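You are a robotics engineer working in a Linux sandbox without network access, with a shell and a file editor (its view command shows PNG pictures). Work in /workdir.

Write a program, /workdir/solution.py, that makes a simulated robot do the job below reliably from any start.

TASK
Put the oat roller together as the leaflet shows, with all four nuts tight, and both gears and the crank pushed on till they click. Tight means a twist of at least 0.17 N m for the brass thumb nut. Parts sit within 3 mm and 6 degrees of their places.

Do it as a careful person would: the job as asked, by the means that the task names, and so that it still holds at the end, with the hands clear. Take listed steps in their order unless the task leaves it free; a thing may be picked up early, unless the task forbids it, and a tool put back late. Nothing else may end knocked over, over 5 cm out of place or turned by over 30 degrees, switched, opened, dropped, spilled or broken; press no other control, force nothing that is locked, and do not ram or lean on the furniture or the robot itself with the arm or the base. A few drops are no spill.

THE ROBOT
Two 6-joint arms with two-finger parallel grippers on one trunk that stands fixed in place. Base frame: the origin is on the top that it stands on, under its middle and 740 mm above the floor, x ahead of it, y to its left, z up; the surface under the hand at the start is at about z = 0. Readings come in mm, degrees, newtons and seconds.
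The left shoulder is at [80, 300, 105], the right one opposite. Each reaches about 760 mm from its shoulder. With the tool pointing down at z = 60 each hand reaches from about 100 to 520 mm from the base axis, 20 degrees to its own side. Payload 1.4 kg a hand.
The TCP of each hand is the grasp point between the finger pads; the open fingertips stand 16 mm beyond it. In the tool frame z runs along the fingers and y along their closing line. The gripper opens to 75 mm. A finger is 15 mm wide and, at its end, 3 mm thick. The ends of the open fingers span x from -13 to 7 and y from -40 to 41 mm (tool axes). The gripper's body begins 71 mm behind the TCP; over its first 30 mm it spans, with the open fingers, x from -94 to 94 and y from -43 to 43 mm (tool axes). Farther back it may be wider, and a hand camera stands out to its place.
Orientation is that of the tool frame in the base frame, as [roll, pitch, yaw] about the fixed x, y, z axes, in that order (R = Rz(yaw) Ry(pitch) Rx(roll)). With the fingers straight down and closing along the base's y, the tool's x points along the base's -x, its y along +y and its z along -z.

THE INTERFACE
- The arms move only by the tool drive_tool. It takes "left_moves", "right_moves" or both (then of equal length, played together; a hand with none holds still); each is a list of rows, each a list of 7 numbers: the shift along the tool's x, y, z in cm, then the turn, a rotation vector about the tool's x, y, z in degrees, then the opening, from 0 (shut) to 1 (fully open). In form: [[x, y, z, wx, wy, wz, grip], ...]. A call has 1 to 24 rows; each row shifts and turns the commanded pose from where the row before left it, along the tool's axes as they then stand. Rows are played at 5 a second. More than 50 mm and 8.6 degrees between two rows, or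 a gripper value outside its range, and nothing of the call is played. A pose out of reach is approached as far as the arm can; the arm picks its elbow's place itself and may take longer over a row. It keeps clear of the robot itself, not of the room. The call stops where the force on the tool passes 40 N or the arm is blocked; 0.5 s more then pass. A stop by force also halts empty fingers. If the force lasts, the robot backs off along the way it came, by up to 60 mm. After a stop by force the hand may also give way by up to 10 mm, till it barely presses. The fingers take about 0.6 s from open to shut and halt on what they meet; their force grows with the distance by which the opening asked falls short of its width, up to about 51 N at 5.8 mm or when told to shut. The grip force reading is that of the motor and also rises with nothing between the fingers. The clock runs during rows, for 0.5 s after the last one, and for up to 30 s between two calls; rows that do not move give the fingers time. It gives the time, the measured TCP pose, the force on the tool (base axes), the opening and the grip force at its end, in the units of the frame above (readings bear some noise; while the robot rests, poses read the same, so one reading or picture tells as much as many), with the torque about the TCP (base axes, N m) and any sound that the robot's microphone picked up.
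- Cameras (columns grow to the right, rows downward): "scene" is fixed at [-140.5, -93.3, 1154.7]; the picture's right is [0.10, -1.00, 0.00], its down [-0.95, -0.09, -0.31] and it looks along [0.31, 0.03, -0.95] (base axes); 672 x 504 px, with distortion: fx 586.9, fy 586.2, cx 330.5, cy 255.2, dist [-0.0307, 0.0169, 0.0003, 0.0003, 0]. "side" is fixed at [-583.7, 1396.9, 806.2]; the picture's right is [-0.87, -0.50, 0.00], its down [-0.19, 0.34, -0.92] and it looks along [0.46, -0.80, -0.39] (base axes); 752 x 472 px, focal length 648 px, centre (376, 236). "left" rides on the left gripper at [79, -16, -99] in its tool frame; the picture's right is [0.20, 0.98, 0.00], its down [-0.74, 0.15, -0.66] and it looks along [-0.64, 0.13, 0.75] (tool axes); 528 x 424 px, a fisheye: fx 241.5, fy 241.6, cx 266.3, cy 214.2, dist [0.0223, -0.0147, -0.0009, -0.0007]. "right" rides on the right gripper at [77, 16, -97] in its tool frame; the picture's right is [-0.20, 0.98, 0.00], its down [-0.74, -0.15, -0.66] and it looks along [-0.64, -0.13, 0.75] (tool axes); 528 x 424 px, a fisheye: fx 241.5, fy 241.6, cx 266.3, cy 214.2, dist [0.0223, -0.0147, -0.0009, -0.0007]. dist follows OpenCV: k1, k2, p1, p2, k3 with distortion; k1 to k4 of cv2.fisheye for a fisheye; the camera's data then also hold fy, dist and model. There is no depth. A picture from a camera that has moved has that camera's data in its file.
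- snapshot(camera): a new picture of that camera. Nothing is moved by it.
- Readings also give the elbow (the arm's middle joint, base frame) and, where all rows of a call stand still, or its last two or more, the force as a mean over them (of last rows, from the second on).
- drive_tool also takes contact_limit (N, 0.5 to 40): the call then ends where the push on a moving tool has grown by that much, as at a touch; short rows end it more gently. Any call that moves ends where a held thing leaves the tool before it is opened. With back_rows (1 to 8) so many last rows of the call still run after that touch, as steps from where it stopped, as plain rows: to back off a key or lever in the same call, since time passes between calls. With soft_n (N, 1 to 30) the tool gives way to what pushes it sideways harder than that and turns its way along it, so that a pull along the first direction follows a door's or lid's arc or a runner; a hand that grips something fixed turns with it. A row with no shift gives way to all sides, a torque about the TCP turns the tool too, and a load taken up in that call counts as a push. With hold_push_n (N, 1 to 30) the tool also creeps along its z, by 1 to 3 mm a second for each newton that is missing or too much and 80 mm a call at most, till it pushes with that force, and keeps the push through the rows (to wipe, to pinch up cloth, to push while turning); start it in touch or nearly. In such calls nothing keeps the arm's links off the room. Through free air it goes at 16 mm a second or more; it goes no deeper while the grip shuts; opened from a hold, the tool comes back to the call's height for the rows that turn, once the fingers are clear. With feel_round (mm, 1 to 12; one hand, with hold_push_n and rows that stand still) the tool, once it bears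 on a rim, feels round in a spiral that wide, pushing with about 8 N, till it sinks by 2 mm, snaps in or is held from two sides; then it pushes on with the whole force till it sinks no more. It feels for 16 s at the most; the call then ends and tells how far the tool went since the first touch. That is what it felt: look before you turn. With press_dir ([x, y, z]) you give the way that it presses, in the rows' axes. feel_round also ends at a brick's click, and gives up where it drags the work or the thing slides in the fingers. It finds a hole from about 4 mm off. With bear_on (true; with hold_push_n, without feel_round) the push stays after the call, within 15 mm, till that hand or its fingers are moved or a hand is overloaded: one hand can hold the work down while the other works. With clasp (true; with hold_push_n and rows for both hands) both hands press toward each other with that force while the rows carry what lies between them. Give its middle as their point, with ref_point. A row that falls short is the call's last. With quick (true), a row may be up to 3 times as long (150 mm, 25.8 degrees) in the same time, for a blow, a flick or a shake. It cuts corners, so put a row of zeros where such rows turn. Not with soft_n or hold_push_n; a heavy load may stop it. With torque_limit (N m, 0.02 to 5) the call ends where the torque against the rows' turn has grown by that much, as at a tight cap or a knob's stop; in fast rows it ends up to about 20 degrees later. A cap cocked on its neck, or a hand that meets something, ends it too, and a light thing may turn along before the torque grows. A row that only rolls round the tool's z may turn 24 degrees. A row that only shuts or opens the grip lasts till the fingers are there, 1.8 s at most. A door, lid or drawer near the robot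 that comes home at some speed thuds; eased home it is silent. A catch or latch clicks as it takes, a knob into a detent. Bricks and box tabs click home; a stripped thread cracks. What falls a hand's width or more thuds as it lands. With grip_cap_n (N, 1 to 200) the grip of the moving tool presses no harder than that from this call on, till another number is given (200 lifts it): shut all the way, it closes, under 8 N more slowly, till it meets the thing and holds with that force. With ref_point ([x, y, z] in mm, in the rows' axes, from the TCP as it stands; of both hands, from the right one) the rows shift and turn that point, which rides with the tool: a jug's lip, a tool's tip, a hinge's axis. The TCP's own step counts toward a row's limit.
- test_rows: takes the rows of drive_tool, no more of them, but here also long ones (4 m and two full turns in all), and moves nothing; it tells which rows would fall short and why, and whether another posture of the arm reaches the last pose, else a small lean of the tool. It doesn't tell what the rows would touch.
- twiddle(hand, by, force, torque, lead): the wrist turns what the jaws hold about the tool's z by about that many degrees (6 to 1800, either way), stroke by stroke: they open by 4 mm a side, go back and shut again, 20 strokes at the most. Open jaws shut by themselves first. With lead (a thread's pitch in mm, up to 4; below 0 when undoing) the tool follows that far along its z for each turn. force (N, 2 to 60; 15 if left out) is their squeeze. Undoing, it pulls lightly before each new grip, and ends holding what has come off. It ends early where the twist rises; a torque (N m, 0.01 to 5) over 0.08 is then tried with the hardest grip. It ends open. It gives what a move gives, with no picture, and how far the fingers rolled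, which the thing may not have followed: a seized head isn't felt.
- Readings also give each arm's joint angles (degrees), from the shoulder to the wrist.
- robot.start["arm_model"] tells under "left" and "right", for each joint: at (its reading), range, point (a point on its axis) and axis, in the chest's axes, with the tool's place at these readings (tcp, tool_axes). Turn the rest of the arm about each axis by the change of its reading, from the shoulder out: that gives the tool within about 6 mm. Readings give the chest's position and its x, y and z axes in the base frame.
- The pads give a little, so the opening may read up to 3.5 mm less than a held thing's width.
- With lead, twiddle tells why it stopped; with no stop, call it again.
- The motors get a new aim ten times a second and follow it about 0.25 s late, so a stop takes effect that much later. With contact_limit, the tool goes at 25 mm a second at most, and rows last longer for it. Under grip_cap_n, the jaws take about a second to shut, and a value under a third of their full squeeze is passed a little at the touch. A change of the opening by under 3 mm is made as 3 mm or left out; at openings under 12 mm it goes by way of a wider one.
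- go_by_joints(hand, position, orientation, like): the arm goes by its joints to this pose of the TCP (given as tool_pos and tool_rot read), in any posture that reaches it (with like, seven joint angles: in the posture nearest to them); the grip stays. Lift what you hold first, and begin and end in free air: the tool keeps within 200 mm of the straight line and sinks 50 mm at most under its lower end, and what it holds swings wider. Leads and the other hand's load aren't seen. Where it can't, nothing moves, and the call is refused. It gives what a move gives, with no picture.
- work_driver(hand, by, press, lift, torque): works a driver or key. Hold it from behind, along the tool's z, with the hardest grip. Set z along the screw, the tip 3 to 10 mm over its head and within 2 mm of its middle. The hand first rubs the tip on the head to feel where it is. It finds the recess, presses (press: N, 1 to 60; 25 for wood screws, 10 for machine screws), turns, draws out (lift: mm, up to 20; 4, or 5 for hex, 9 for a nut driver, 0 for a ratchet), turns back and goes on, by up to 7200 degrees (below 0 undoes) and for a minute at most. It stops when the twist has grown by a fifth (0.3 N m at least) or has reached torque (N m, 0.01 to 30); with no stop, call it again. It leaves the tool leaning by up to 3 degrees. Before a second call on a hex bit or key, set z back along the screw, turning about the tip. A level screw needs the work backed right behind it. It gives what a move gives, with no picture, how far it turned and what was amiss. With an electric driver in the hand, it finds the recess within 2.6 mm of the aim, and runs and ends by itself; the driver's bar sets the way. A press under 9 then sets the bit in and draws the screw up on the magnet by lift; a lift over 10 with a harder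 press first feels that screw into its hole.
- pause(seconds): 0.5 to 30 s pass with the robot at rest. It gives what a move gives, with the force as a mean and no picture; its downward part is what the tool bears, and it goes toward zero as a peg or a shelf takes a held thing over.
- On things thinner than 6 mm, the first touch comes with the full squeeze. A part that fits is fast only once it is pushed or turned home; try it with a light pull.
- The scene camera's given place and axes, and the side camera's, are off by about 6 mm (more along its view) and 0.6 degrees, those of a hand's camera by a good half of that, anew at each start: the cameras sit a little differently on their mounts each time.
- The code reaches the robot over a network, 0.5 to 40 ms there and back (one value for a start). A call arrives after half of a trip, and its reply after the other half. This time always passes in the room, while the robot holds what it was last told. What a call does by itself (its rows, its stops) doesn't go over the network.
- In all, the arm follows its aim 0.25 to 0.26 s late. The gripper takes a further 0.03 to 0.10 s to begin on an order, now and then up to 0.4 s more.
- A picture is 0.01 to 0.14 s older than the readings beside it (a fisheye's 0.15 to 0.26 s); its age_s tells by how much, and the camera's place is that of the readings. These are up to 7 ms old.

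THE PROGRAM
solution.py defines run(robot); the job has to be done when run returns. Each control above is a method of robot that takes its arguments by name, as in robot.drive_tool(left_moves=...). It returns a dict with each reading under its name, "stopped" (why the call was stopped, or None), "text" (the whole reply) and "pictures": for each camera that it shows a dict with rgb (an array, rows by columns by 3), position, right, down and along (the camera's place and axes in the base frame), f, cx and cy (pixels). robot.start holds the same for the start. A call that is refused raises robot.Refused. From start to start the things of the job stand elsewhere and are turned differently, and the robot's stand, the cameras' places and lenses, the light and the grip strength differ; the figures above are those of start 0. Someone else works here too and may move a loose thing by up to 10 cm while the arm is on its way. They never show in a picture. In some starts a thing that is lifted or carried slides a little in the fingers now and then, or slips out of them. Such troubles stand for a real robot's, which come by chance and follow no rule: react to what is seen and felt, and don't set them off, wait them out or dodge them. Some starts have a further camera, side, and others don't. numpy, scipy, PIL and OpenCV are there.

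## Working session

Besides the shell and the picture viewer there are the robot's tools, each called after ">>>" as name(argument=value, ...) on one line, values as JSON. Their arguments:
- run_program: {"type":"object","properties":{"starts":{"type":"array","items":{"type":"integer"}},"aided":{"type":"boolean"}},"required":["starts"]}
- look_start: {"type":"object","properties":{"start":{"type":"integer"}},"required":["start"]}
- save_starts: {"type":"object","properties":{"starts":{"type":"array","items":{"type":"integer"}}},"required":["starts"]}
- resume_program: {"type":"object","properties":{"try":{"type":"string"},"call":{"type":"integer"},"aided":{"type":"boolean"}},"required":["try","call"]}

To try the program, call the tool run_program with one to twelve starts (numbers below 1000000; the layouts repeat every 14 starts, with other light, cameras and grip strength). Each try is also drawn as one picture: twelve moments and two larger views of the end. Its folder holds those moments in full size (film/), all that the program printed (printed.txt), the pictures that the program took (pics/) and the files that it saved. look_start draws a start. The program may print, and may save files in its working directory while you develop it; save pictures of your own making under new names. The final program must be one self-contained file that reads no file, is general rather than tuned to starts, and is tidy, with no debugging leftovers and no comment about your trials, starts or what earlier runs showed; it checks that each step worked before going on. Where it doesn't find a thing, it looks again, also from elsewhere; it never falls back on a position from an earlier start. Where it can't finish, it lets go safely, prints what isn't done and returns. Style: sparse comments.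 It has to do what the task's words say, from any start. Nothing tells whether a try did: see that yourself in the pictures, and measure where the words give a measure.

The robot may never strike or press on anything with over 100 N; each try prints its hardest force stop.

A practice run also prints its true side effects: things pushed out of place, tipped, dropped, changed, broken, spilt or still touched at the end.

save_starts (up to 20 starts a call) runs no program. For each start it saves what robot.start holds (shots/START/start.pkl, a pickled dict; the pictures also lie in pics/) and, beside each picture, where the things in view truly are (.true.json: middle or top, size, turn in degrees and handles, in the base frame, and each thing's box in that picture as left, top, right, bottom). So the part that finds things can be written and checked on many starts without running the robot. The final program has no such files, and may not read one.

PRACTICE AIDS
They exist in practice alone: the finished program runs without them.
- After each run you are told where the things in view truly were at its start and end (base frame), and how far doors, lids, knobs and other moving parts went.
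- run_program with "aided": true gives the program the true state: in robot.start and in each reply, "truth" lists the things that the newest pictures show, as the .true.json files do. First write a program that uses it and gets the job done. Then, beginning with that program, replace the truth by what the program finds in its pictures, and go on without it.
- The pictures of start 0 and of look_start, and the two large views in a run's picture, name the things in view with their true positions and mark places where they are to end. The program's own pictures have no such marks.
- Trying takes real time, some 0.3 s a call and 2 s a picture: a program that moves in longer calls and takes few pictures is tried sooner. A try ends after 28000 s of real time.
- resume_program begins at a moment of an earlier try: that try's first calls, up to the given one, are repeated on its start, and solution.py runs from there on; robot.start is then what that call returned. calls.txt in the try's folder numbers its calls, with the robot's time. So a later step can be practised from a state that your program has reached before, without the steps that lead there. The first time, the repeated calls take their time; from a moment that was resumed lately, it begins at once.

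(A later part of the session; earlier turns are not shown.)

```bash
cd /workdir; cat src/e_world.py; ls runs/037_start157 runs/037_start157/pics | head -60; head -50 runs/037_start157/calls.txt | cut -c1-150; nproc
```

```text
# ---------------------------------------------------------------- what is known: one Kalman filter for arms, cameras and things

def spread(turn_deg, shift_mm):
    return np.r_[np.radians(np.broadcast_to(turn_deg, 3)), np.broadcast_to(shift_mm, 3)].astype(float)


class Thing:
    """A rigid thing; rel is its pose on its parent (a hand, another thing, or the table if None)."""

    def __init__(self, world, kind):
        self.kind, self.shape = kind, shape_of(kind)
        self.at = world.add(np.ones(6))
        self.rel, self.parent = np.eye(4), None
        self.lost, self.dropped, self.match, self.shown, self.sure = True, False, None, 1.0, 1.0
        self.stood, self.seat, self.turned, self.clicked, self.done = None, None, 0.0, False, False

    @property
    def pose(self):
        return self.rel if self.parent is None else self.parent.pose @ self.rel

    @property
    def middle(self):
        return apply(self.pose, self.shape.middle)

    @property
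    def outline(self):
        return apply(self.pose, self.shape.hull)

    @property
    def on_table(self):
        return self.outline[:, 2].min() < 6

    @property
    def turn_shows(self):
        return self.kind not in ROUND or abs(self.pose[2, 2]) < 0.9

    def jacobian(self, size):
        J = np.zeros((6, size)) if self.parent is None else adjoint(inv(self.rel)) @ self.parent.jacobian(size)
        J[:, self.at] += np.eye(6)
        return J

    def save(self):
        return self.rel

    def correct(self, saved, dx):
        self.rel = nudge(saved, dx[self.at])


class Track:
    """The edges of one shape that a picture should show."""

    def __init__(self, view, shape, Z, blockers, thing=None):
        self.view, self.thing, self.shape = view, thing, shape
        eye = inv(Z)[:3, 3]
        P = self.shape.edges(eye)
        Pc = apply(Z, P)
        shown = np.flatnonzero(view.inside(Pc, view.lens.project(Pc)))
        for shape, B, swell in [(self.shape, Z, -0.25)] + blockers:
            if len(shown):
                I = inv(B)
                shown = shown[~shape.hides(I[:3, 3], apply(I, Pc[shown]), swell)]
        self.shown = shown
        self.slop = np.zeros(6)
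        if len(shown):
            self.lay(Z)

    def lay(self, Z):
        self.Z = Z
        self.P = self.shape.edges(inv(Z)[:3, 3])[self.shown]
        self.uv, self.n, g, length = self.view.trace(apply(Z, self.P), self.shape.along[self.shown] @ Z[:3, :3].T)
        g = g @ Z[:3, :3]
        self.J = np.c_[np.cross(self.P, g), g]
        self.share = np.minimum(length * self.shape.step / 3, 1)

    def measure(self, Z, reach):
        self.lay(Z)
        self.offset, self.strength = self.view.peaks(self.uv, self.n, reach)

    def normal_equations(self, change, blur):
        offset, w = associate(self.offset, self.strength, self.J @ change, blur)
        self.hit = w * (np.abs(offset - self.J @ change) < 1.0)
        w = w * self.share / (0.3 + 0.4 * blur * blur)
        return self.J.T @ (self.J * w[:, None]), self.J.T @ (w * offset)

    def model_error(self):
        """How far the pose that fits the edges best may be from the true one; toothed rims tell little of their distance."""
        A, sight = adjoint(shift(*self.shape.middle)), np.r_[0, 0, 0, self.shape.middle - inv(self.Z)[:3, 3]]
        kind = getattr(self.thing, 'kind', None)
        sight *= 0.2 if kind in GEARS else 0.03 * (kind == 'nut')
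        return A @ np.diag(spread(0.12, 0.15) ** 2) @ A.T + np.outer(sight, sight)

    @property
    def quality(self):
        return float(np.minimum(self.hit * 1.6, 1) @ self.share / self.share.sum())

    def slide(self, limit, rng):
        """A sample of the edge points: pixels, doubled normal angles, and how the pixels move with the pose."""
        i = rng.permutation(len(self.P))[:limit]
        J = np.stack([self.view.lens.project(apply(nudge(self.Z, e), self.P[i])) - self.uv[i] for e in np.eye(6) * 1e-3], -1)
        n = self.n[i]
        return self.uv[i], np.c_[n[:, 0] ** 2 - n[:, 1] ** 2, 2 * n[:, 0] * n[:, 1]] * self.share[i, None], J * 1e3


class FingerTrack(Track):
    """The outline of the dark fingers against whatever lies behind them."""

    def __init__(self, view, hand, Z):
        self.view, self.thing, self.shape = view, hand, finger_shape(round(hand.opening, 1))
        self.shown, self.slop = np.arange(len(self.shape.point)), np.zeros(6)
        self.lay(Z)
        eye, d = inv(Z)[:3, 3], unit(self.J[:, 3:])
        a, b = (self.shape.hides(eye, eye + (self.P + k * d - eye) * 3, 0) for k in (0.7, -0.7))
        self.shown = np.flatnonzero((a != b) & (self.uv[:, 1] < 270))
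        self.outward = np.where(a, -1, 1)[self.shown, None, None]
        self.lay(Z)

    def measure(self, Z, reach):
        super().measure(Z, reach)
        n, grey = self.n[:, None], self.view.soft.mean(2)
        inner, outer = (lookup(grey, self.uv[:, None] + self.offset[..., None] * n + k * self.outward * n) for k in (-2, 2))
        self.strength = self.strength * (outer > 1.3 * inner)


def root(S):
    values, vectors = np.linalg.eigh(S)
    return vectors * np.sqrt(np.maximum(values, 0))


def search(parts, rng, count=3000, starts=5):
    """Of unit-normal draws g, the one that best lays edge pixels uv + J g on the edges seen: (score, g)."""
    def score(G, blur):
        total = sum(np.einsum('mni,ni->m', lookup(view.field(blur), uv + (G @ J.reshape(-1, size).T).reshape(len(G), -1, 2)), angle)
                    for view, uv, angle, J in parts)
        return total / weight - 0.003 * np.sum(G * G, 1)

    J = np.concatenate([p[3] for p in parts])
    size, weight = J.shape[2], sum(np.abs(p[2]).sum() for p in parts)
    metric = np.einsum('nij,nik->jk', J, J) / len(J)
    G = rng.normal(size=(count, size)) * 1.3
    G = G[np.argsort(-score(G, 2.5))[:200]]
    found = []
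    while len(G) and len(found) < starts:
        g = G[0]
        G = G[np.einsum('mj,jk,mk->m', G - g, metric, G - g) > 9]
        for pixels, blur in ((2.0, 2.5), (1.2, 1.2), (0.8, 1.2), (0.5, 1.2)):
            tries = g + rng.normal(size=(25 * size, size)) @ root(inv(metric / pixels ** 2 + 4 * np.eye(size))).T
            tries[0] = g
            scores = score(tries, blur)
            g = tries[scores.argmax()]
        found.append((scores.max(), g))
    return max(found, key=lambda f: f[0])


class World:
    def __init__(self):
        self.P = np.zeros((0, 0))
        self.hands, self.eyes = [], []
        self.things = [Thing(self, kind) for kind, count in COUNT.items() for _ in range(count)]
        self.rng = np.random.default_rng(1)

    def add(self, sd):
        start = len(self.P)
        self.P = block_diag(self.P, np.diag(np.square(sd)))
        return slice(start, len(self.P))

    def of(self, *kinds):
        return [t for t in self.things if t.kind in kinds]

    @property
    def known(self):
        return [t for t in self.things if not t.lost]

    def put(self, thing, rel, parent, sd, axes=None):
        """Sets a thing's pose anew; sd is along the axes of the pose `axes` (given in the thing's frame)."""
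        thing.rel, thing.parent, thing.lost = rel, parent, False
        self.P[thing.at, :] = self.P[:, thing.at] = 0
        self.loosen(thing, sd, axes)

    def loosen(self, thing, sd, axes=None):
        A = np.eye(6) if axes is None else adjoint(axes)
        self.P[thing.at, thing.at] += A @ np.diag(np.square(sd)) @ A.T

    def hand_over(self, thing, parent):
        """Lets a thing ride on another parent from now on."""
        J, T = thing.jacobian(len(self.P)), thing.pose
        thing.parent, thing.rel = parent, T if parent is None else inv(parent.pose) @ T
        if parent is not None:
            J = J - adjoint(inv(thing.rel)) @ parent.jacobian(len(self.P))
        self.P[thing.at, :] = J @ self.P
        self.P[:, thing.at] = self.P @ J.T

    def tie(self, thing, eye):
        """Takes in that a thing on the table was placed from one picture, and so shares that camera's error."""
        A, ray = np.zeros((6, 6)), apply(inv(eye.camera), thing.middle)
        for k, error in enumerate(np.eye(6) * 1e-4):
            C = nudge(eye.camera, error)
            way = C[:3, :3] @ ray
            spot = C[:3, 3] + way * (thing.middle[2] - C[2, 3]) / way[2]
            T = shift(*spot) @ rz(yaw_of(C @ inv(eye.camera))) @ shift(*-thing.middle) @ thing.pose
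            A[:, k] = twist_of(inv(thing.pose) @ T) * 1e4
        self.P[thing.at, :] += A @ self.P[eye.at, :]
        self.P[:, thing.at] += self.P[:, eye.at] @ A.T

    def keep(self):
        return [(x, x.save()) for x in self.things + self.eyes]

    def pin(self, thing, rel, sd, axes=None):
        """Takes in that a thing must be at rel on its parent, to within sd."""
        A = np.eye(6) if axes is None else adjoint(axes)
        S = self.P[thing.at, thing.at] + A @ np.diag(np.square(sd)) @ A.T
        gain = self.P[:, thing.at] @ inv(S)
        self.correct(self.keep(), gain @ twist_of(inv(thing.rel) @ rel))
        self.P -= gain @ S @ gain.T

    def put_on_table(self, thing, T, mm, deg):
        deg = 0.01 if thing.kind in ROUND and abs(T[2, 2]) > 0.9 else deg
        self.put(thing, T, None, spread((0.05, 0.05, deg), (mm, mm, 0.08)), pose(T[:3, :3].T, thing.shape.middle))

    def blockers(self, eye, skip):
        I = inv(eye.camera)
        out = [(t.shape, I @ t.pose, 0.6) for t in self.known if t is not skip]
        return out + [(hand_shape(round(h.opening)), I @ h.pose, 0.5 if h is eye else 12) for h in self.hands]

    def tracks(self, view, eye, things):
        I = inv(eye.camera)
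        out = []
        for t in things:
            if not t.lost and t.kind != 'leaflet' and np.linalg.norm(apply(I, t.middle)) < eye.sight:
                track = Track(view, t.shape, I @ t.pose, self.blockers(eye, t), t)
                if len(track.shown) > 10 and track.share.sum() > 8:
                    out.append(track)
        return out

    def linearise(self, eye, tracks):
        size, I = len(self.P), inv(eye.camera)
        Jc = eye.camera_jacobian(size)
        Zs = [I @ t.thing.pose for t in tracks]
        return Zs, np.vstack([t.thing.jacobian(size) - adjoint(inv(Z)) @ Jc for t, Z in zip(tracks, Zs)])

    def solve(self, eye, tracks, state, schedule):
        """Iterated update; state holds the saved estimate and the correction so far."""
        saved, dx = state
        R = block_diag(*[t.model_error() for t in tracks])
        for reach, blur in schedule:
            Zs, A = self.linearise(eye, tracks)
            S = A @ self.P @ A.T + R
            for t, Z in zip(tracks, Zs):
                t.measure(nudge(Z, t.slop), reach)
            y = y0 = A @ dx + np.concatenate([t.slop for t in tracks])
            for _ in range(3):
                H, b = zip(*[t.normal_equations(d, blur) for t, d in zip(tracks, (y - y0).reshape(-1, 6))])
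                H = block_diag(*H)
                gain = inv(np.eye(len(S)) + H @ S)
                u = gain @ (np.concatenate(b) + H @ y0)
                y = S @ u
            dx[:] = self.P @ A.T @ u
            for t, slop in zip(tracks, (R @ u).reshape(-1, 6)):
                t.slop = slop
            self.correct(saved, dx)
        B = self.P @ A.T
        return B @ gain @ H @ B.T

    def correct(self, saved, dx):
        for item, value in saved:
            item.correct(value, dx)

    def seek(self, view, eye, tracks, state, P):
        """A coarse search over what the covariance P leaves open; True if that was more than a pixel or two."""
        A = self.linearise(eye, tracks)[1]
        parts = [t.slide(max(25, 300 // len(tracks)), self.rng) for t in tracks]
        L = root(P)
        J = np.concatenate([p[2] @ a for p, a in zip(parts, np.split(A @ L, len(tracks)))])
        _, sizes, ways = np.linalg.svd(J.reshape(-1, len(L)) / np.sqrt(len(J)), full_matrices=False)
        if sizes[0] < 1.3:
            return False
        ways = ways[:6].T
        _, g = search([(view, np.vstack([p[0] for p in parts]), np.vstack([p[1] for p in parts]), J @ ways)], self.rng)
        state[1][:] += L @ ways @ g
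        self.correct(*state)
        return True

    def observe(self, eye, view, things=None, fingers=False):
        """Updates everything from one picture; each thing's match says how well it showed (None: not in view)."""
        things = self.things if things is None else things
        state = self.keep(), np.zeros(len(self.P))
        own = np.zeros(len(self.P), bool)
        for t in self.things:
            own[t.at] = True
        for t in things:
            t.match = None
        tracks = self.tracks(view, eye, things)
        fixed = [t for t in tracks if t.thing.parent is not eye]
        if fixed:
            P = self.P - self.P[:, own] @ np.linalg.solve(self.P[np.ix_(own, own)] + 1e-10 * np.eye(own.sum()), self.P[own])
            if self.seek(view, eye, fixed, state, P if eye.settled else self.P):
                tracks = self.tracks(view, eye, things)
        sought = False
        for t in tracks:
            at, P = t.thing.at, np.zeros_like(self.P)
            P[at, at] = self.P[at, at]
            if eye.settled or t.thing.parent is eye:
                sought |= self.seek(view, eye, [t], state, P)
        if sought:
            tracks = self.tracks(view, eye, things)
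        extra = [FingerTrack(view, eye, inv(eye.camera) @ eye.pose)] if fingers else []
        if not tracks + extra:
            return []
        wide = [(12, 6), (9, 4), (7, 3)] if not eye.settled else []
        self.solve(eye, tracks + extra, state, wide + [(5, 2), (4, 1.3), (3, 0.9)])
        for t in tracks:
            t.thing.match = t.quality
        good = [t for t in tracks if t.quality > 0.38] + [t for t in extra if t.quality > 0.5]
        if good:
            self.P -= self.solve(eye, good, state, [(3, 0.9), (3, 0.7)])
            self.P = (self.P + self.P.T) / 2
        else:
            self.correct(state[0], 0 * state[1])
        return tracks + extra

    def try_starts(self, eye, view, thing, guesses, sd, axes=None):
        """Fits a thing to a picture from each of some poses on its parent, and keeps the best; the first is favoured."""
        trials = []
        for rel in guesses:
            saved, P = self.keep(), self.P.copy()
            self.put(thing, rel, thing.parent, sd, axes)
            self.observe(eye, view, [thing])
            trials.append(((thing.match or 0) + 0.03 * (not trials), thing.match, self.keep(), self.P))
            self.P = P
            self.correct(saved, np.zeros(len(P)))
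        _, thing.match, saved, self.P = max(trials, key=lambda trial: trial[0])
        self.correct(saved, np.zeros(len(self.P)))
        log('starts', np.round([t[0] for t in trials], 2))  #D

    def widen(self, eye, view, thing, spreads, axes, enough=0.62):
        """Where a thing showed poorly, seeks it farther and farther off in the same picture."""
        for sd in spreads:
            match, middle, saved, P = thing.match, thing.middle, self.keep(), self.P.copy()
            if match is None or match > min(enough, 0.47 if thing.kind in GEARS else 1):
                break
            self.loosen(thing, sd, axes)
            self.observe(eye, view, [thing])
            jump = np.linalg.norm(thing.middle - middle) * (thing.parent is eye)
            if (thing.match or 0) < max(match + 0.06 + min(0.01 * jump, 0.14), 0.47):
                thing.match, self.P = match, P
                self.correct(saved, np.zeros(len(P)))


class FixedEye:
    sight, q = 3000.0, None

    def __init__(self, world, pic):
        self.camera, self.settled = camera_pose(pic), False
        self.at = world.add(spread(0.6, (5, 5, 12)))
        world.eyes.append(self)

    def camera_at(self, q):
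        return self.camera

    def camera_jacobian(self, size):
        J = np.zeros((6, size))
        J[:, self.at] = np.eye(6)
        return J

    def save(self):
        return self.camera

    def correct(self, saved, dx):
        self.camera = nudge(saved, dx[self.at])


class ArmModel:
    """Where an arm truly is for given readings: the errors of its mount, its joints and its camera."""
    CAMERA, STAND, ZERO, SAG, GAIN, PLAY = (slice(6 * i, 6 * i + 6) for i in range(6))
    PLAY_SD = np.array([0.05, 0.05, 0.05, 0.1, 0.1, 0.1])
    MID, USUAL_TORQUES = np.array([0, 10, 100, 60, 90, 0]), np.array([0, 6, 5, 0.3, 0, 0])
    MASSES = ((1, (0, 0, 132), 12), (2, (-50, 0, 120), 10), (3, (-40, 0, 50), 4.5), (4, (0, 0, 30), 4), (5, (14, 0, 71), 6))

    def __init__(self, world, side):
        self.world, self.side, self.chain = world, side, Chain(side)
        self.mount = camera_mount(self.chain.sign)
        self.error = np.zeros(36)
        self.at = world.add(np.r_[spread(0.3, (2, 2, 5)), spread((0.8, 0.8, 0.01), (8, 8, 4)), 1, 1, 1, 3, 3, 3,
                                  0, 0.08, 0.08, 0.5, 0.7, 0.7, np.full(6, 0.3), self.PLAY_SD])
        self.q = self.seen_at = self.MID
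        self.opening, self.load, self.looks = 75.0, 0.0, 0
        world.hands.append(self)
        world.eyes.append(self)

    @property
    def settled(self):
        return self.looks > 1

    def torques(self, q):
        F = self.chain.frames(q)
        masses = [(k, apply(F[k], p), w) for k, p, w in self.MASSES + ((5, TCP_FROM_WRIST, self.load),)]
        out = []
        for j, a in enumerate(self.chain.axes(F)):
            m = sum(w * (p - F[j][..., :3, 3]) for k, p, w in masses if k >= j) / 1000
            out.append(m[..., 0] * a[..., 1] - m[..., 1] * a[..., 0])
        return np.stack(out, -1)

    def stand(self, e):
        foot = shift(*self.chain.foot[:2])
        return nudge(foot, e[self.STAND]) @ inv(foot)

    def joint_error(self, q, e, torques):
        return e[self.ZERO] + e[self.SAG] * torques + e[self.GAIN] * (q - self.MID) / 100 + e[self.PLAY]

    def links(self, q, exact=True):
        torques, stand = self.torques(q) if exact else self.USUAL_TORQUES, self.stand(self.error)
        return [stand @ F for F in self.chain.frames(q + self.joint_error(q, self.error, torques))]

    def tool_at(self, q):
        return self.links(q)[-1] @ shift(*TCP_FROM_WRIST)

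    def joints_for(self, T, exact=True):
        """The readings at which the tool is truly at T, and their least margin to a limit."""
        true, margin = self.chain.inverse(inv(self.stand(self.error)) @ T)
        q = true - self.joint_error(true, self.error, 0)
        q = true - self.joint_error(q, self.error, self.torques(q) if exact else self.USUAL_TORQUES)
        inner = np.minimum(q - Q_LOW, Q_HIGH - q).min(-1)
        return q, np.where(true[..., 2] < STRAIGHT + 0.01, margin, np.minimum(inner, np.minimum(q[..., 2], true[..., 2]) - STRAIGHT - 8))

    @property
    def pose(self):
        key = self.q.tobytes() + self.error.tobytes() + bytes([int(10 * self.load)])
        if self.__dict__.get('key') != key:
            self.key, self.tool, self.slopes = key, self.tool_at(self.q), None
        return self.tool

    @property
    def camera(self):
        return self.pose @ nudge(self.mount, self.error[self.CAMERA])

    def camera_at(self, q):
        return self.tool_at(q) @ nudge(self.mount, self.error[self.CAMERA])

    @property
    def sight(self):
        return max(520.0, 1.7 * self.camera[2, 3])

    def jacobian(self, size):
        I = inv(self.pose)
        if self.slopes is None:
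            torques = self.torques(self.q)
            true, stand = self.q + self.joint_error(self.q, self.error, torques), self.stand(self.error)
            D = I @ stand @ self.chain.forward(true + 1e-3 * np.eye(6))
            J = np.stack([D[:, 2, 1], D[:, 0, 2], D[:, 1, 0], *D[:, :3, 3].T]) * 1e3
            foot = adjoint(I @ stand @ shift(*self.chain.foot[:2]))
            self.slopes = np.hstack([np.zeros((6, 6)), foot, J, J * torques, J * (self.q - self.MID) / 100, J])
        out = np.zeros((6, size))
        out[:, self.at] = self.slopes
        return out

    def camera_jacobian(self, size):
        J = adjoint(inv(self.camera) @ self.pose) @ self.jacobian(size)
        J[:, self.at.start:self.at.start + 6] += np.eye(6)
        return J

    def forget_play(self, keep):
        at, P = slice(self.at.stop - 6, self.at.stop), self.world.P
        self.error[self.PLAY] *= keep
        P[at, :] *= keep
        P[:, at] *= keep
        P[at, at] += np.diag(self.PLAY_SD ** 2 * (1 - keep * keep))

    def save(self):
        return self.error.copy()

    def correct(self, saved, dx):
        self.error = saved + dx[self.at]
runs/037_start157:
calls.txt
film
film.png
pics
printed.txt
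solution.py

runs/037_start157/pics:
000_left.json
000_left.png
000_right.json
000_right.png
000_scene.json
000_scene.png
000_side.json
000_side.png
004_scene.json
004_scene.png
007_left.json
007_left.png
009_left.json
009_left.png
012_left.json
012_left.png
016_right.json
016_right.png
019_right.json
019_right.png
021_right.json
021_right.png
024_right.json
024_right.png
025_scene.json
025_scene.png
029_right.json
029_right.png
032_right.json
032_right.png
038_right.json
038_right.png
040_right.json
040_right.png
046_right.json
046_right.png
047_scene.json
047_scene.png
050_right.json
050_right.png
052_right.json
052_right.png
056_right.json
056_right.png
059_right.json
059_right.png
064_right.json
064_right.png
065_scene.json
065_scene.png
069_left.json
1 4.3 s drive_tool
2 8.5 s drive_tool
3 8.5 s snapshot
4 26.9 s drive_tool
5 26.9 s snapshot
6 30.8 s drive_tool
7 30.8 s snapshot
8 35.6 s drive_tool
9 35.7 s snapshot
10 41.1 s drive_tool
11 45.3 s drive_tool
12 45.3 s snapshot
13 48.9 s drive_tool
14 48.9 s snapshot
15 53.5 s drive_tool
16 53.5 s snapshot
17 76.0 s drive_tool
18 76.0 s snapshot
19 83.7 s snapshot
20 103.9 s drive_tool
21 107.7 s drive_tool
22 107.7 s snapshot
23 109.8 s drive_tool
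24 109.8 s snapshot
25 111.8 s drive_tool
26 113.0 s drive_tool
27 114.1 s drive_tool
28 115.8 s drive_tool
29 115.8 s snapshot
30 120.7 s drive_tool
31 120.7 s snapshot
32 122.5 s drive_tool
33 124.2 s drive_tool
34 125.5 s drive_tool
35 127.6 s drive_tool
36 127.6 s snapshot
37 128.0 s snapshot
38 135.2 s drive_tool
39 135.2 s snapshot
40 137.3 s drive_tool
41 137.3 s snapshot
42 139.3 s drive_tool
43 140.5 s drive_tool
44 142.2 s drive_tool
45 142.2 s snapshot
46 147.5 s drive_tool
47 147.5 s snapshot
48 149.0 s drive_tool
49 150.7 s drive_tool
50 152.1 s drive_tool
2
```

```bash
cd /workdir; for w in 23.5 27.5; do echo "== $w"; cat runs/03[3-6]_start*/log.txt | grep -a "closed .* for $w " | sed 's/.*closed \([0-9.]*\) .*/\1/' | sort -n | uniq -c | tr '\n' ';'; echo; done; cat runs/036_start*/log.txt | grep -a -A8 "PICK brass gear" | grep -a closed | head -20; cat runs/03[3-6]_start*/log.txt | grep -a "tighten " | awk '{print}' | head -5; grep -n -i -A8 "brass gear\|'nut'" src/g_plan.py | head -70; cat runs/037_start157/pics/007_left.json; sed -n 1,40p sv.py
```

```text
== 23.5
      1 21.0;      8 21.1;     15 21.2;      3 21.3;     11 21.4;      3 21.8;      1 21.9;      2 22.0;      5 22.1;      3 22.2;      6 22.3;      6 22.4;      2 22.5;     15 22.6;     14 22.7;      5 22.8;      2 22.9;
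== 27.5
      6 25.4;      2 25.5;      5 25.6;     12 25.7;      4 25.8;      3 25.9;      3 26.1;     20 26.2;      1 26.4;
812 3072 closed 25.6 for 27.5 rel [ 0.2  0.1  0.   0.3 -0.1 -0.4]
838 3129 closed 25.6 for 27.5 rel [-0.   0.2 -0.1  0.1 -0.   0.3]
854 3170 closed 26.2 for 27.5 rel [ 0.1  0.2 -0.2 -0.4  0.2  0.4]
738 2842 closed 26.2 for 27.5 rel [-0.2  0.   0.1 -0.   0.1 -0.3]
800 2919 closed 26.2 for 27.5 rel [0.  0.1 0.  0.1 0.2 0.3]
849 3032 closed 25.6 for 27.5 rel [ 0.   0.1 -0.1 -0.4 -0.2 -0.2]
640 2632 closed 25.8 for 27.5 rel [-0.  -0.2 -0.  -0.4 -0.1  0. ]
631 2628 closed 25.9 for 27.5 rel [ 0.1  0.2 -0.  -0.3  0.1 -0.3]
853 3142 closed 25.5 for 27.5 rel [-0.   0.   0.2 -0.1  0.3  0.9]
800 3033 closed 25.9 for 27.5 rel [-0.   0.3  0.   0.1  0.3  0.2]
834 3068 closed 26.1 for 27.5 rel [-0.1 -0.1 -0.1 -0.  -0.2 -0.2]
858 3106 closed 26.1 for 27.5 rel [-0.1  0.1  0.1 -0.1  0.3 -0.5]
733 2784 closed 25.6 for 27.5 rel [-0.1 -0.1 -0.1  0.3  0.1 -0.7]
773 2870 closed 26.2 for 27.5 rel [ 0.2  0.2 -0.   0.6 -0.4  0.3]
712 2806 closed 25.8 for 27.5 rel [ 0.1 -0.   0.1 -0.3  0.   0.5]
731 2852 closed 26.2 for 27.5 rel [ 0.  -0.   0.  -0.   0.4  0.3]
508 1962 tighten None 0.07494763810883634 21.1 [ 2.3 -4.4 -0.1] 14
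512 1993 tighten stopped in row 18 (right hand): the torque grew by the amount asked; the commanded pose is now the measured one -0.08154127594838816 21.1 [2.  2.  2.6] 12
565 2311 tighten None 0.02647257967214446 21.1 [-3.9 -0.5  0.6] 14
569 2342 tighten stopped in row 18 (right hand): the torque grew by the amount asked; the commanded pose is now the measured one -0.0797541063270791 21.1 [0.7 2.7 2.5] 12
576 2371 tighten stopped in row 2 (right hand): the torque grew by the amount asked; the commanded pose is now the measured one -0.22144671730671273 21.1 [-4.1 -0.4  0.5] 0
217:           'nut': [((0, 0, 5.5), X, 23.5), ((0, 0, 9.5), X, 23.5)], 'white gear': [((0, 0, 6), X, 35)], 'brass gear': [((0, 0, 6), X, 27.5)],
218-           'box': [((0, 0, 20), X, 58), ((0, 0, 20), Z, 40)] + [((0, -70.5, 22), ry(a)[:3, 0], 18.8) for a in range(0, 180, 30)],
219-           'crank': [((42, 0, -55), Y, 22), ((42, 0, -55), Z, 22)],
220-           'hopper': [((0, 0, 14), Y, 41.2), ((52.5, 0, 71), X, 3), ((52.5, 30, 71), X, 3), ((0, 44.5, 71), Y, 3), ((36, 44.5, 71), Y, 3)]}
221-
222-
223-def all_round(centre, closing, width):
224-    """Grips from every side, for a thing that has toppled."""
225-    ahead = unit(np.cross(closing, (0.3, 0.5, 0.8)))
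--
251:    elif kind == 'nut':
252-        out += grips((0, 0, 9.5), X, 23.5, leans[3:-1], 10, 0, (0,)) + grips((0, 0, 11), X, 23.5, leans, 13, 0.3, (0,))
253-    elif kind in ROUND:
254-        width = 35 if kind == 'white gear' else 27.5
255-        out += grips((0, 0, 7.5), X, width, leans[3:-1], 12, 0, (0,)) + grips((0, 0, 9), X, width, leans, 13.5, 0.3, (0,))
256-    elif kind == 'crank':
257-        lying = [grips((14, -z, 0), X, 6, leans, 10, z / 50) for z in (24, 32)] + [grips((40, -55, 0), Y, 22, leans, 9, 1)]
258-        for g, side in product(sum(lying, []), (90, -90)):
259-            turned = rx(90) if side > 0 else rx(90) @ ry(180) @ shift(-2 * g.centre[0])
{"position": [273.5, 150.6, 508.4], "right": [-0.8692, -0.3802, -0.3162], "down": [-0.3864, 0.9212, -0.0455], "along": [0.3086, 0.0827, -0.9476], "f": 241.5, "cx": 266.3, "cy": 214.2, "fy": 241.6, "dist": [0.0223, -0.0147, -0.0009, -0.0007], "model": "fisheye", "age_s": 0.208}# offline survey data: calibrated views with truth
exec(open('dev.py').read())
def layout_truth(n):
    T={(t['name'],tuple(t['centre'])):t for t in truth(n%14)+truth(n%14+14)}
    f='more/%d.json'%(n%14)
    if os.path.exists(f): T.update({(t['name'],tuple(t['centre'])):t for t in json.load(open(f))})
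    return true_world(list(T.values()))
def calibrated(n):
    S=pickle.load(open('runs/021_start%d/shots.pkl'%n,'rb')); W=World(); arms=[ArmModel(W,s) for s in('left','right')]; eye=FixedEye(W,S[0]['pic'])
    for k,T in layout_truth(n):
        t=Thing(W,k,T); W.things.append(t); W.put_on_table(t,T,0.7,0.7)
    out=[]
    for s in [S[1]]+S[1:]:
        for a,q,o in zip(arms,s['q'],s['opening']): a.q,a.opening,a.sight=q,o,800
        e=eye if s['cam']=='scene' else arms[s['cam']=='right']; v=View(s['pic'])
        for _ in range(1 if e is eye or e.settled else 2):
            tr=W.observe(e,v)
            if e is not eye: e.looks+=any(t.quality>0.38 for t in tr); e.forget_play(0)
        I=inv(e.camera); samples=[]
        for t in W.things:
            if (t.match or 0)>0.3:
                P,paint=t.shape.skin; Z=I@t.pose; ok=~t.shape.hides(inv(Z)[:3,3],P,-0.4); Pc=apply(Z,P); uv=v.lens.project(Pc); ok&=v.inside(Pc,uv)
                for shape,B,sw in W.blockers(e,t):
                    J=inv(B); ok[ok]=~shape.hides(J[:3,3],apply(J,Pc[ok]),sw+1)
                samples.append((t.kind,uv[ok],paint[ok]))
        out.append(dict(cam=s['cam'],pic=s['pic'],C=e.camera,samples=samples,q={t.kind:round(t.match,2) for t in W.things if t.match is not None}))
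    return out[1:]
if __name__=='__main__':
    A={}
    for n in [28,29,30,33,34,35,36,37,38,39,40,41]:
        A[n]=calibrated(n); print(n,[(o['cam'][0],len(o['q']),round(np.mean(list(o['q'].values()) or [0]),2)) for o in A[n]],flush=True)
    pickle.dump(A,open('/tmp/cal.pkl','wb')); print(A[41][0]['q'],A[41][6]['q'])
```

```bash
cd /workdir; cat src/h_marm.py; grep -a -h -A22 "SWING" runs/036_start141/log.txt | grep -a "SWING\|POISE\|MISFIT" | head -40; for s in 140 142 143 144 145 146 147 148 150 151 153; do echo $s $(grep -a -h "SWING" runs/036_start$s/log.txt | sed 's/.*SWING//' | cut -c1-6); done
```

```text
# ---------------------------------------------------------------- moving an arm

UP = np.array([0.0, 0.0, 1.0])
STIFFNESS = np.array([300, 440, 400, 11, 14.5, 11]) * np.pi / 180


class Trouble(Exception):
    """A step did not work; it may be tried again."""


class Arm(ArmModel):
    """`aim` is the commanded pose as far as it is known, `target` the readings it should lead to."""

    def __init__(self, robot, world, side):
        super().__init__(world, side)
        self.robot, self.clicked, self.hold, self.place = robot, False, None, None
        self.read(robot.start)
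        self.target, self.aim, self.grip = self.q, self.chain.forward(self.q), self.opening
        self.push, self.refused = None, []

    def read(self, reply):
        R = Rotation.from_euler('xyz', reply[self.side + '_tool_rot'], degrees=True).as_matrix()
        self.q = self.chain.inverse(pose(R, reply[self.side + '_tool_pos']))[0]
        self.opening = reply[self.side + '_opening']
        self.squeeze = reply[self.side + '_finger_force']  #D
        self.force = np.array(reply.get(self.side + '_mean force', reply[self.side + '_force']), float)
        self.torque = np.array(reply[self.side + '_wrist_torque'], float)
        self.stopped = reply.get('stopped')
        self.clicked |= any(sound in line for line in reply.get('text', '').split('\n') if 'heard' in line for sound in ('snap', 'click'))
        self.note(reply)  #D

    @property
    def held(self):
        return next((t for t in self.world.things if t.parent is self), None)

    def give(self, q, push=None):
        """How far the soft joints must be aimed beyond q to carry the load and put a (point, force) on it."""
        loads = [push] if push else []
        if self.held and self.load:
            loads.append((apply(self.held.rel, self.held.shape.middle), self.load * UP))
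        return sum((self.chain.effort(q, *load) for load in loads), np.zeros(np.shape(q))) / STIFFNESS

    def resync(self):
        self.target, self.push = self.q, None
        self.aim = self.chain.forward(self.q + self.give(self.q))

    def play(self, aims, grips, **options):
        rows, stride = [], 3 if options.get('quick') else 1
        for B, grip in zip(aims, grips):
            d, a = gap(self.aim, B)
            count, A = int(max(d / 48, a / 8.3) / stride) + 1, self.aim
            for k in range(count):
                C = blend(A, B, (k + 1) / count)
                step, self.aim = twist_of(inv(self.aim) @ C), C
                rows.append([*map(float, step[3:] / 10), *map(float, np.degrees(step[:3])), min(grip, 75) / 75])
        self.grip = grips[-1]
        calls = -(-len(rows) // 24)
        for k in range(calls):
            part = rows[k * len(rows) // calls:(k + 1) * len(rows) // calls]
            reply = self.robot.drive_tool(**{self.side + '_moves': part}, **options)
            self.read(reply)
            if self.held and self.load and self.opening < max(self.hold.width - 6, 0.8):
                self.lose()
            if self.stopped or 'out of reach' in reply['text']:
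                self.stopped = self.stopped or 'out of reach'
                self.refused += [self.q] * ('would meet' in reply['text'])
                self.resync()
                return False
        return True

    def lose(self):
        thing, self.load = self.held, 0.0
        self.world.put_on_table(thing, moved(thing.pose, -thing.middle[2] * UP), 30, 30)
        thing.lost = thing.dropped = True
        self.resync()
        raise Trouble('the %s slipped out of the fingers' % thing.kind)

    def follow(self, way, pace=35, trust=0.5, push=None, grip=None, rest=2, **options):
        """Goes through joint waypoints; in free air, `trust` of the remaining error is learnt."""
        way = [self.target, *way]
        Q = np.vstack([np.linspace(a, b, int(np.abs(a - b).max()) + 2) for a, b in zip(way, way[1:])])
        share = np.linspace(0, 1, len(Q))[:, None]
        Q = Q + share * self.give(Q, push) + (1 - share) * self.give(Q, self.push)
        T = self.chain.forward(Q)
        turns = np.degrees(np.linalg.norm(log_rot(np.swapaxes(T[:-1, :3, :3], 1, 2) @ T[1:, :3, :3]), axis=1))
        time = np.cumsum(np.r_[0, np.maximum(np.linalg.norm(np.diff(T[:, :3, 3], axis=0), axis=1) / pace,
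                                             turns / (20 if options.get('quick') else min(7.5, pace / 2))) + 1e-9])
        count = int(time[-1] + 1 + 1.2 * (time[-1] > 1))
        speed = np.minimum(np.minimum(np.arange(count), np.arange(count)[::-1]) + 1, 2.0)
        at = np.cumsum(speed) / speed.sum() * time[-1]
        aims = self.chain.forward(np.stack([np.interp(at, time, joint) for joint in Q.T], -1))
        aims = [*aims, *[aims[-1]] * rest]
        self.target, self.push = way[-1], push
        if not self.play(aims, [self.grip if grip is None else grip] * len(aims), **options):
            return False
        self.aim = blend(self.aim, self.chain.forward(self.q + self.give(self.q, push)), trust)
        return True

    def line(self, T, pace=12, **options):
        A = self.tool_at(self.target)
        count = int(max(gap(A, T)) / 5) + 1
        Q, margin = self.joints_for(np.array([blend(A, T, (k + 1) / count) for k in range(count)]))
        if margin.min() < -3:
            raise Trouble('a pose is out of reach')
        return self.follow(np.clip(Q, Q_LOW - 1, Q_HIGH + 1), pace, **options)

    def retreat(self, distance=36):
        """Draws the hand back along its fingers, as far as the joints allow."""
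        ways = [self.pose @ shift(z=-distance * k) for k in (1, 0.8, 0.6)] + [moved(self.pose, distance * k * UP) for k in (0.7, 0.4)]
        for T in ways:
            if self.joints_for(T)[1] > -2.5:
                return self.line(T, 8)

    def settle(self, T, point, free=UP, within=0.35):
        """Brings a point of the tool frame to where T has it; along `free` a larger error is let pass."""
        def error():
            miss = apply(self.pose, point) - apply(T, point)
            return np.linalg.norm(miss - 0.65 * free * (miss @ free))

        for _ in range(5):
            if error() < within and gap(self.pose, T)[1] < 0.5 or not self.line(T, trust=0.6):
                break
        log('settle', np.round(apply(self.pose, point) - apply(T, point), 2))  #D
        if error() > 5:
            raise Trouble('the %s hand does not get to its place' % self.side)

    def travel(self, q, grip=None):
        self.grip = max(self.grip, grip or 0)
        for _ in range(2):
            way = Room(self).route(self.target, q)
            if way is None:
                raise Trouble('no clear way for the %s arm' % self.side)
            if self.follow(way[1:], 32 if self.held else 42, grip=grip):
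                return
            if self.stopped != 'out of reach':
                break
        raise Trouble('the %s arm was stopped on its way: %s' % (self.side, self.stopped))

    def fingers(self, opening, **options):
        return self.play([self.aim] * 2, [opening] * 2, **options)

    def picture(self):
        self.forget_play(np.exp(-np.abs(self.q - self.seen_at).max() / 15))
        self.seen_at = self.q
        return self.robot.snapshot(camera=self.side)['pictures'][self.side]

    def look(self, view=None, skip=None):
        self.view, things = view or View(self.picture()), [t for t in self.world.things if t is not skip]
        before = self.camera  #D
        for _ in range(1 if self.settled else 2):
            tracks = self.world.observe(self, self.view, things, self.held is None and self.opening > 12)
            self.looks += sum(t.quality > 0.5 for t in tracks) > 2
        self.drawn(tracks, before)  #D
826 3073 SWING 6.725710319159707
826 3074 POISE right 1.3281638649399317 [-0.01  0.94 -0.34] [ 0.41 -0.91  0.  ]
832 3086 MISFIT crank 0.5892629053194947 [0.7 0.5 0.1 6.7] [ 6.7 -0.  -0.1  0.7 -0.4 -0.3]
832 3086 SWING 6.731012628262026
832 3087 POISE right 1.330426710749097 [-0.    0.94 -0.33] [ 0.4  -0.92  0.  ]
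838 3100 MISFIT crank 0.6273107241341507 [1.  0.6 0.3 6.6] [ 6.6 -0.   0.3  1.  -0.5 -0.3]
838 3100 SWING 6.638496224785646
838 3100 POISE right 1.3282180667523404 [-0.01  0.94 -0.33] [ 0.4  -0.91  0.  ]
844 3113 MISFIT crank 0.5866017531740157 [1.2 0.5 0.2 6.9] [ 6.9 -0.1  0.2  1.2 -0.4 -0.4]
140 14.49 0.751
142 -0.06
143 13.97 3.632 2.492
144 0.268
145 14.97 0.404
146 1.694
147 1.635
148 5.214 5.254 4.694
150 -0.48
151 38.34 38.34 38.34 23.00 1.755
153 5.452 0.234
```

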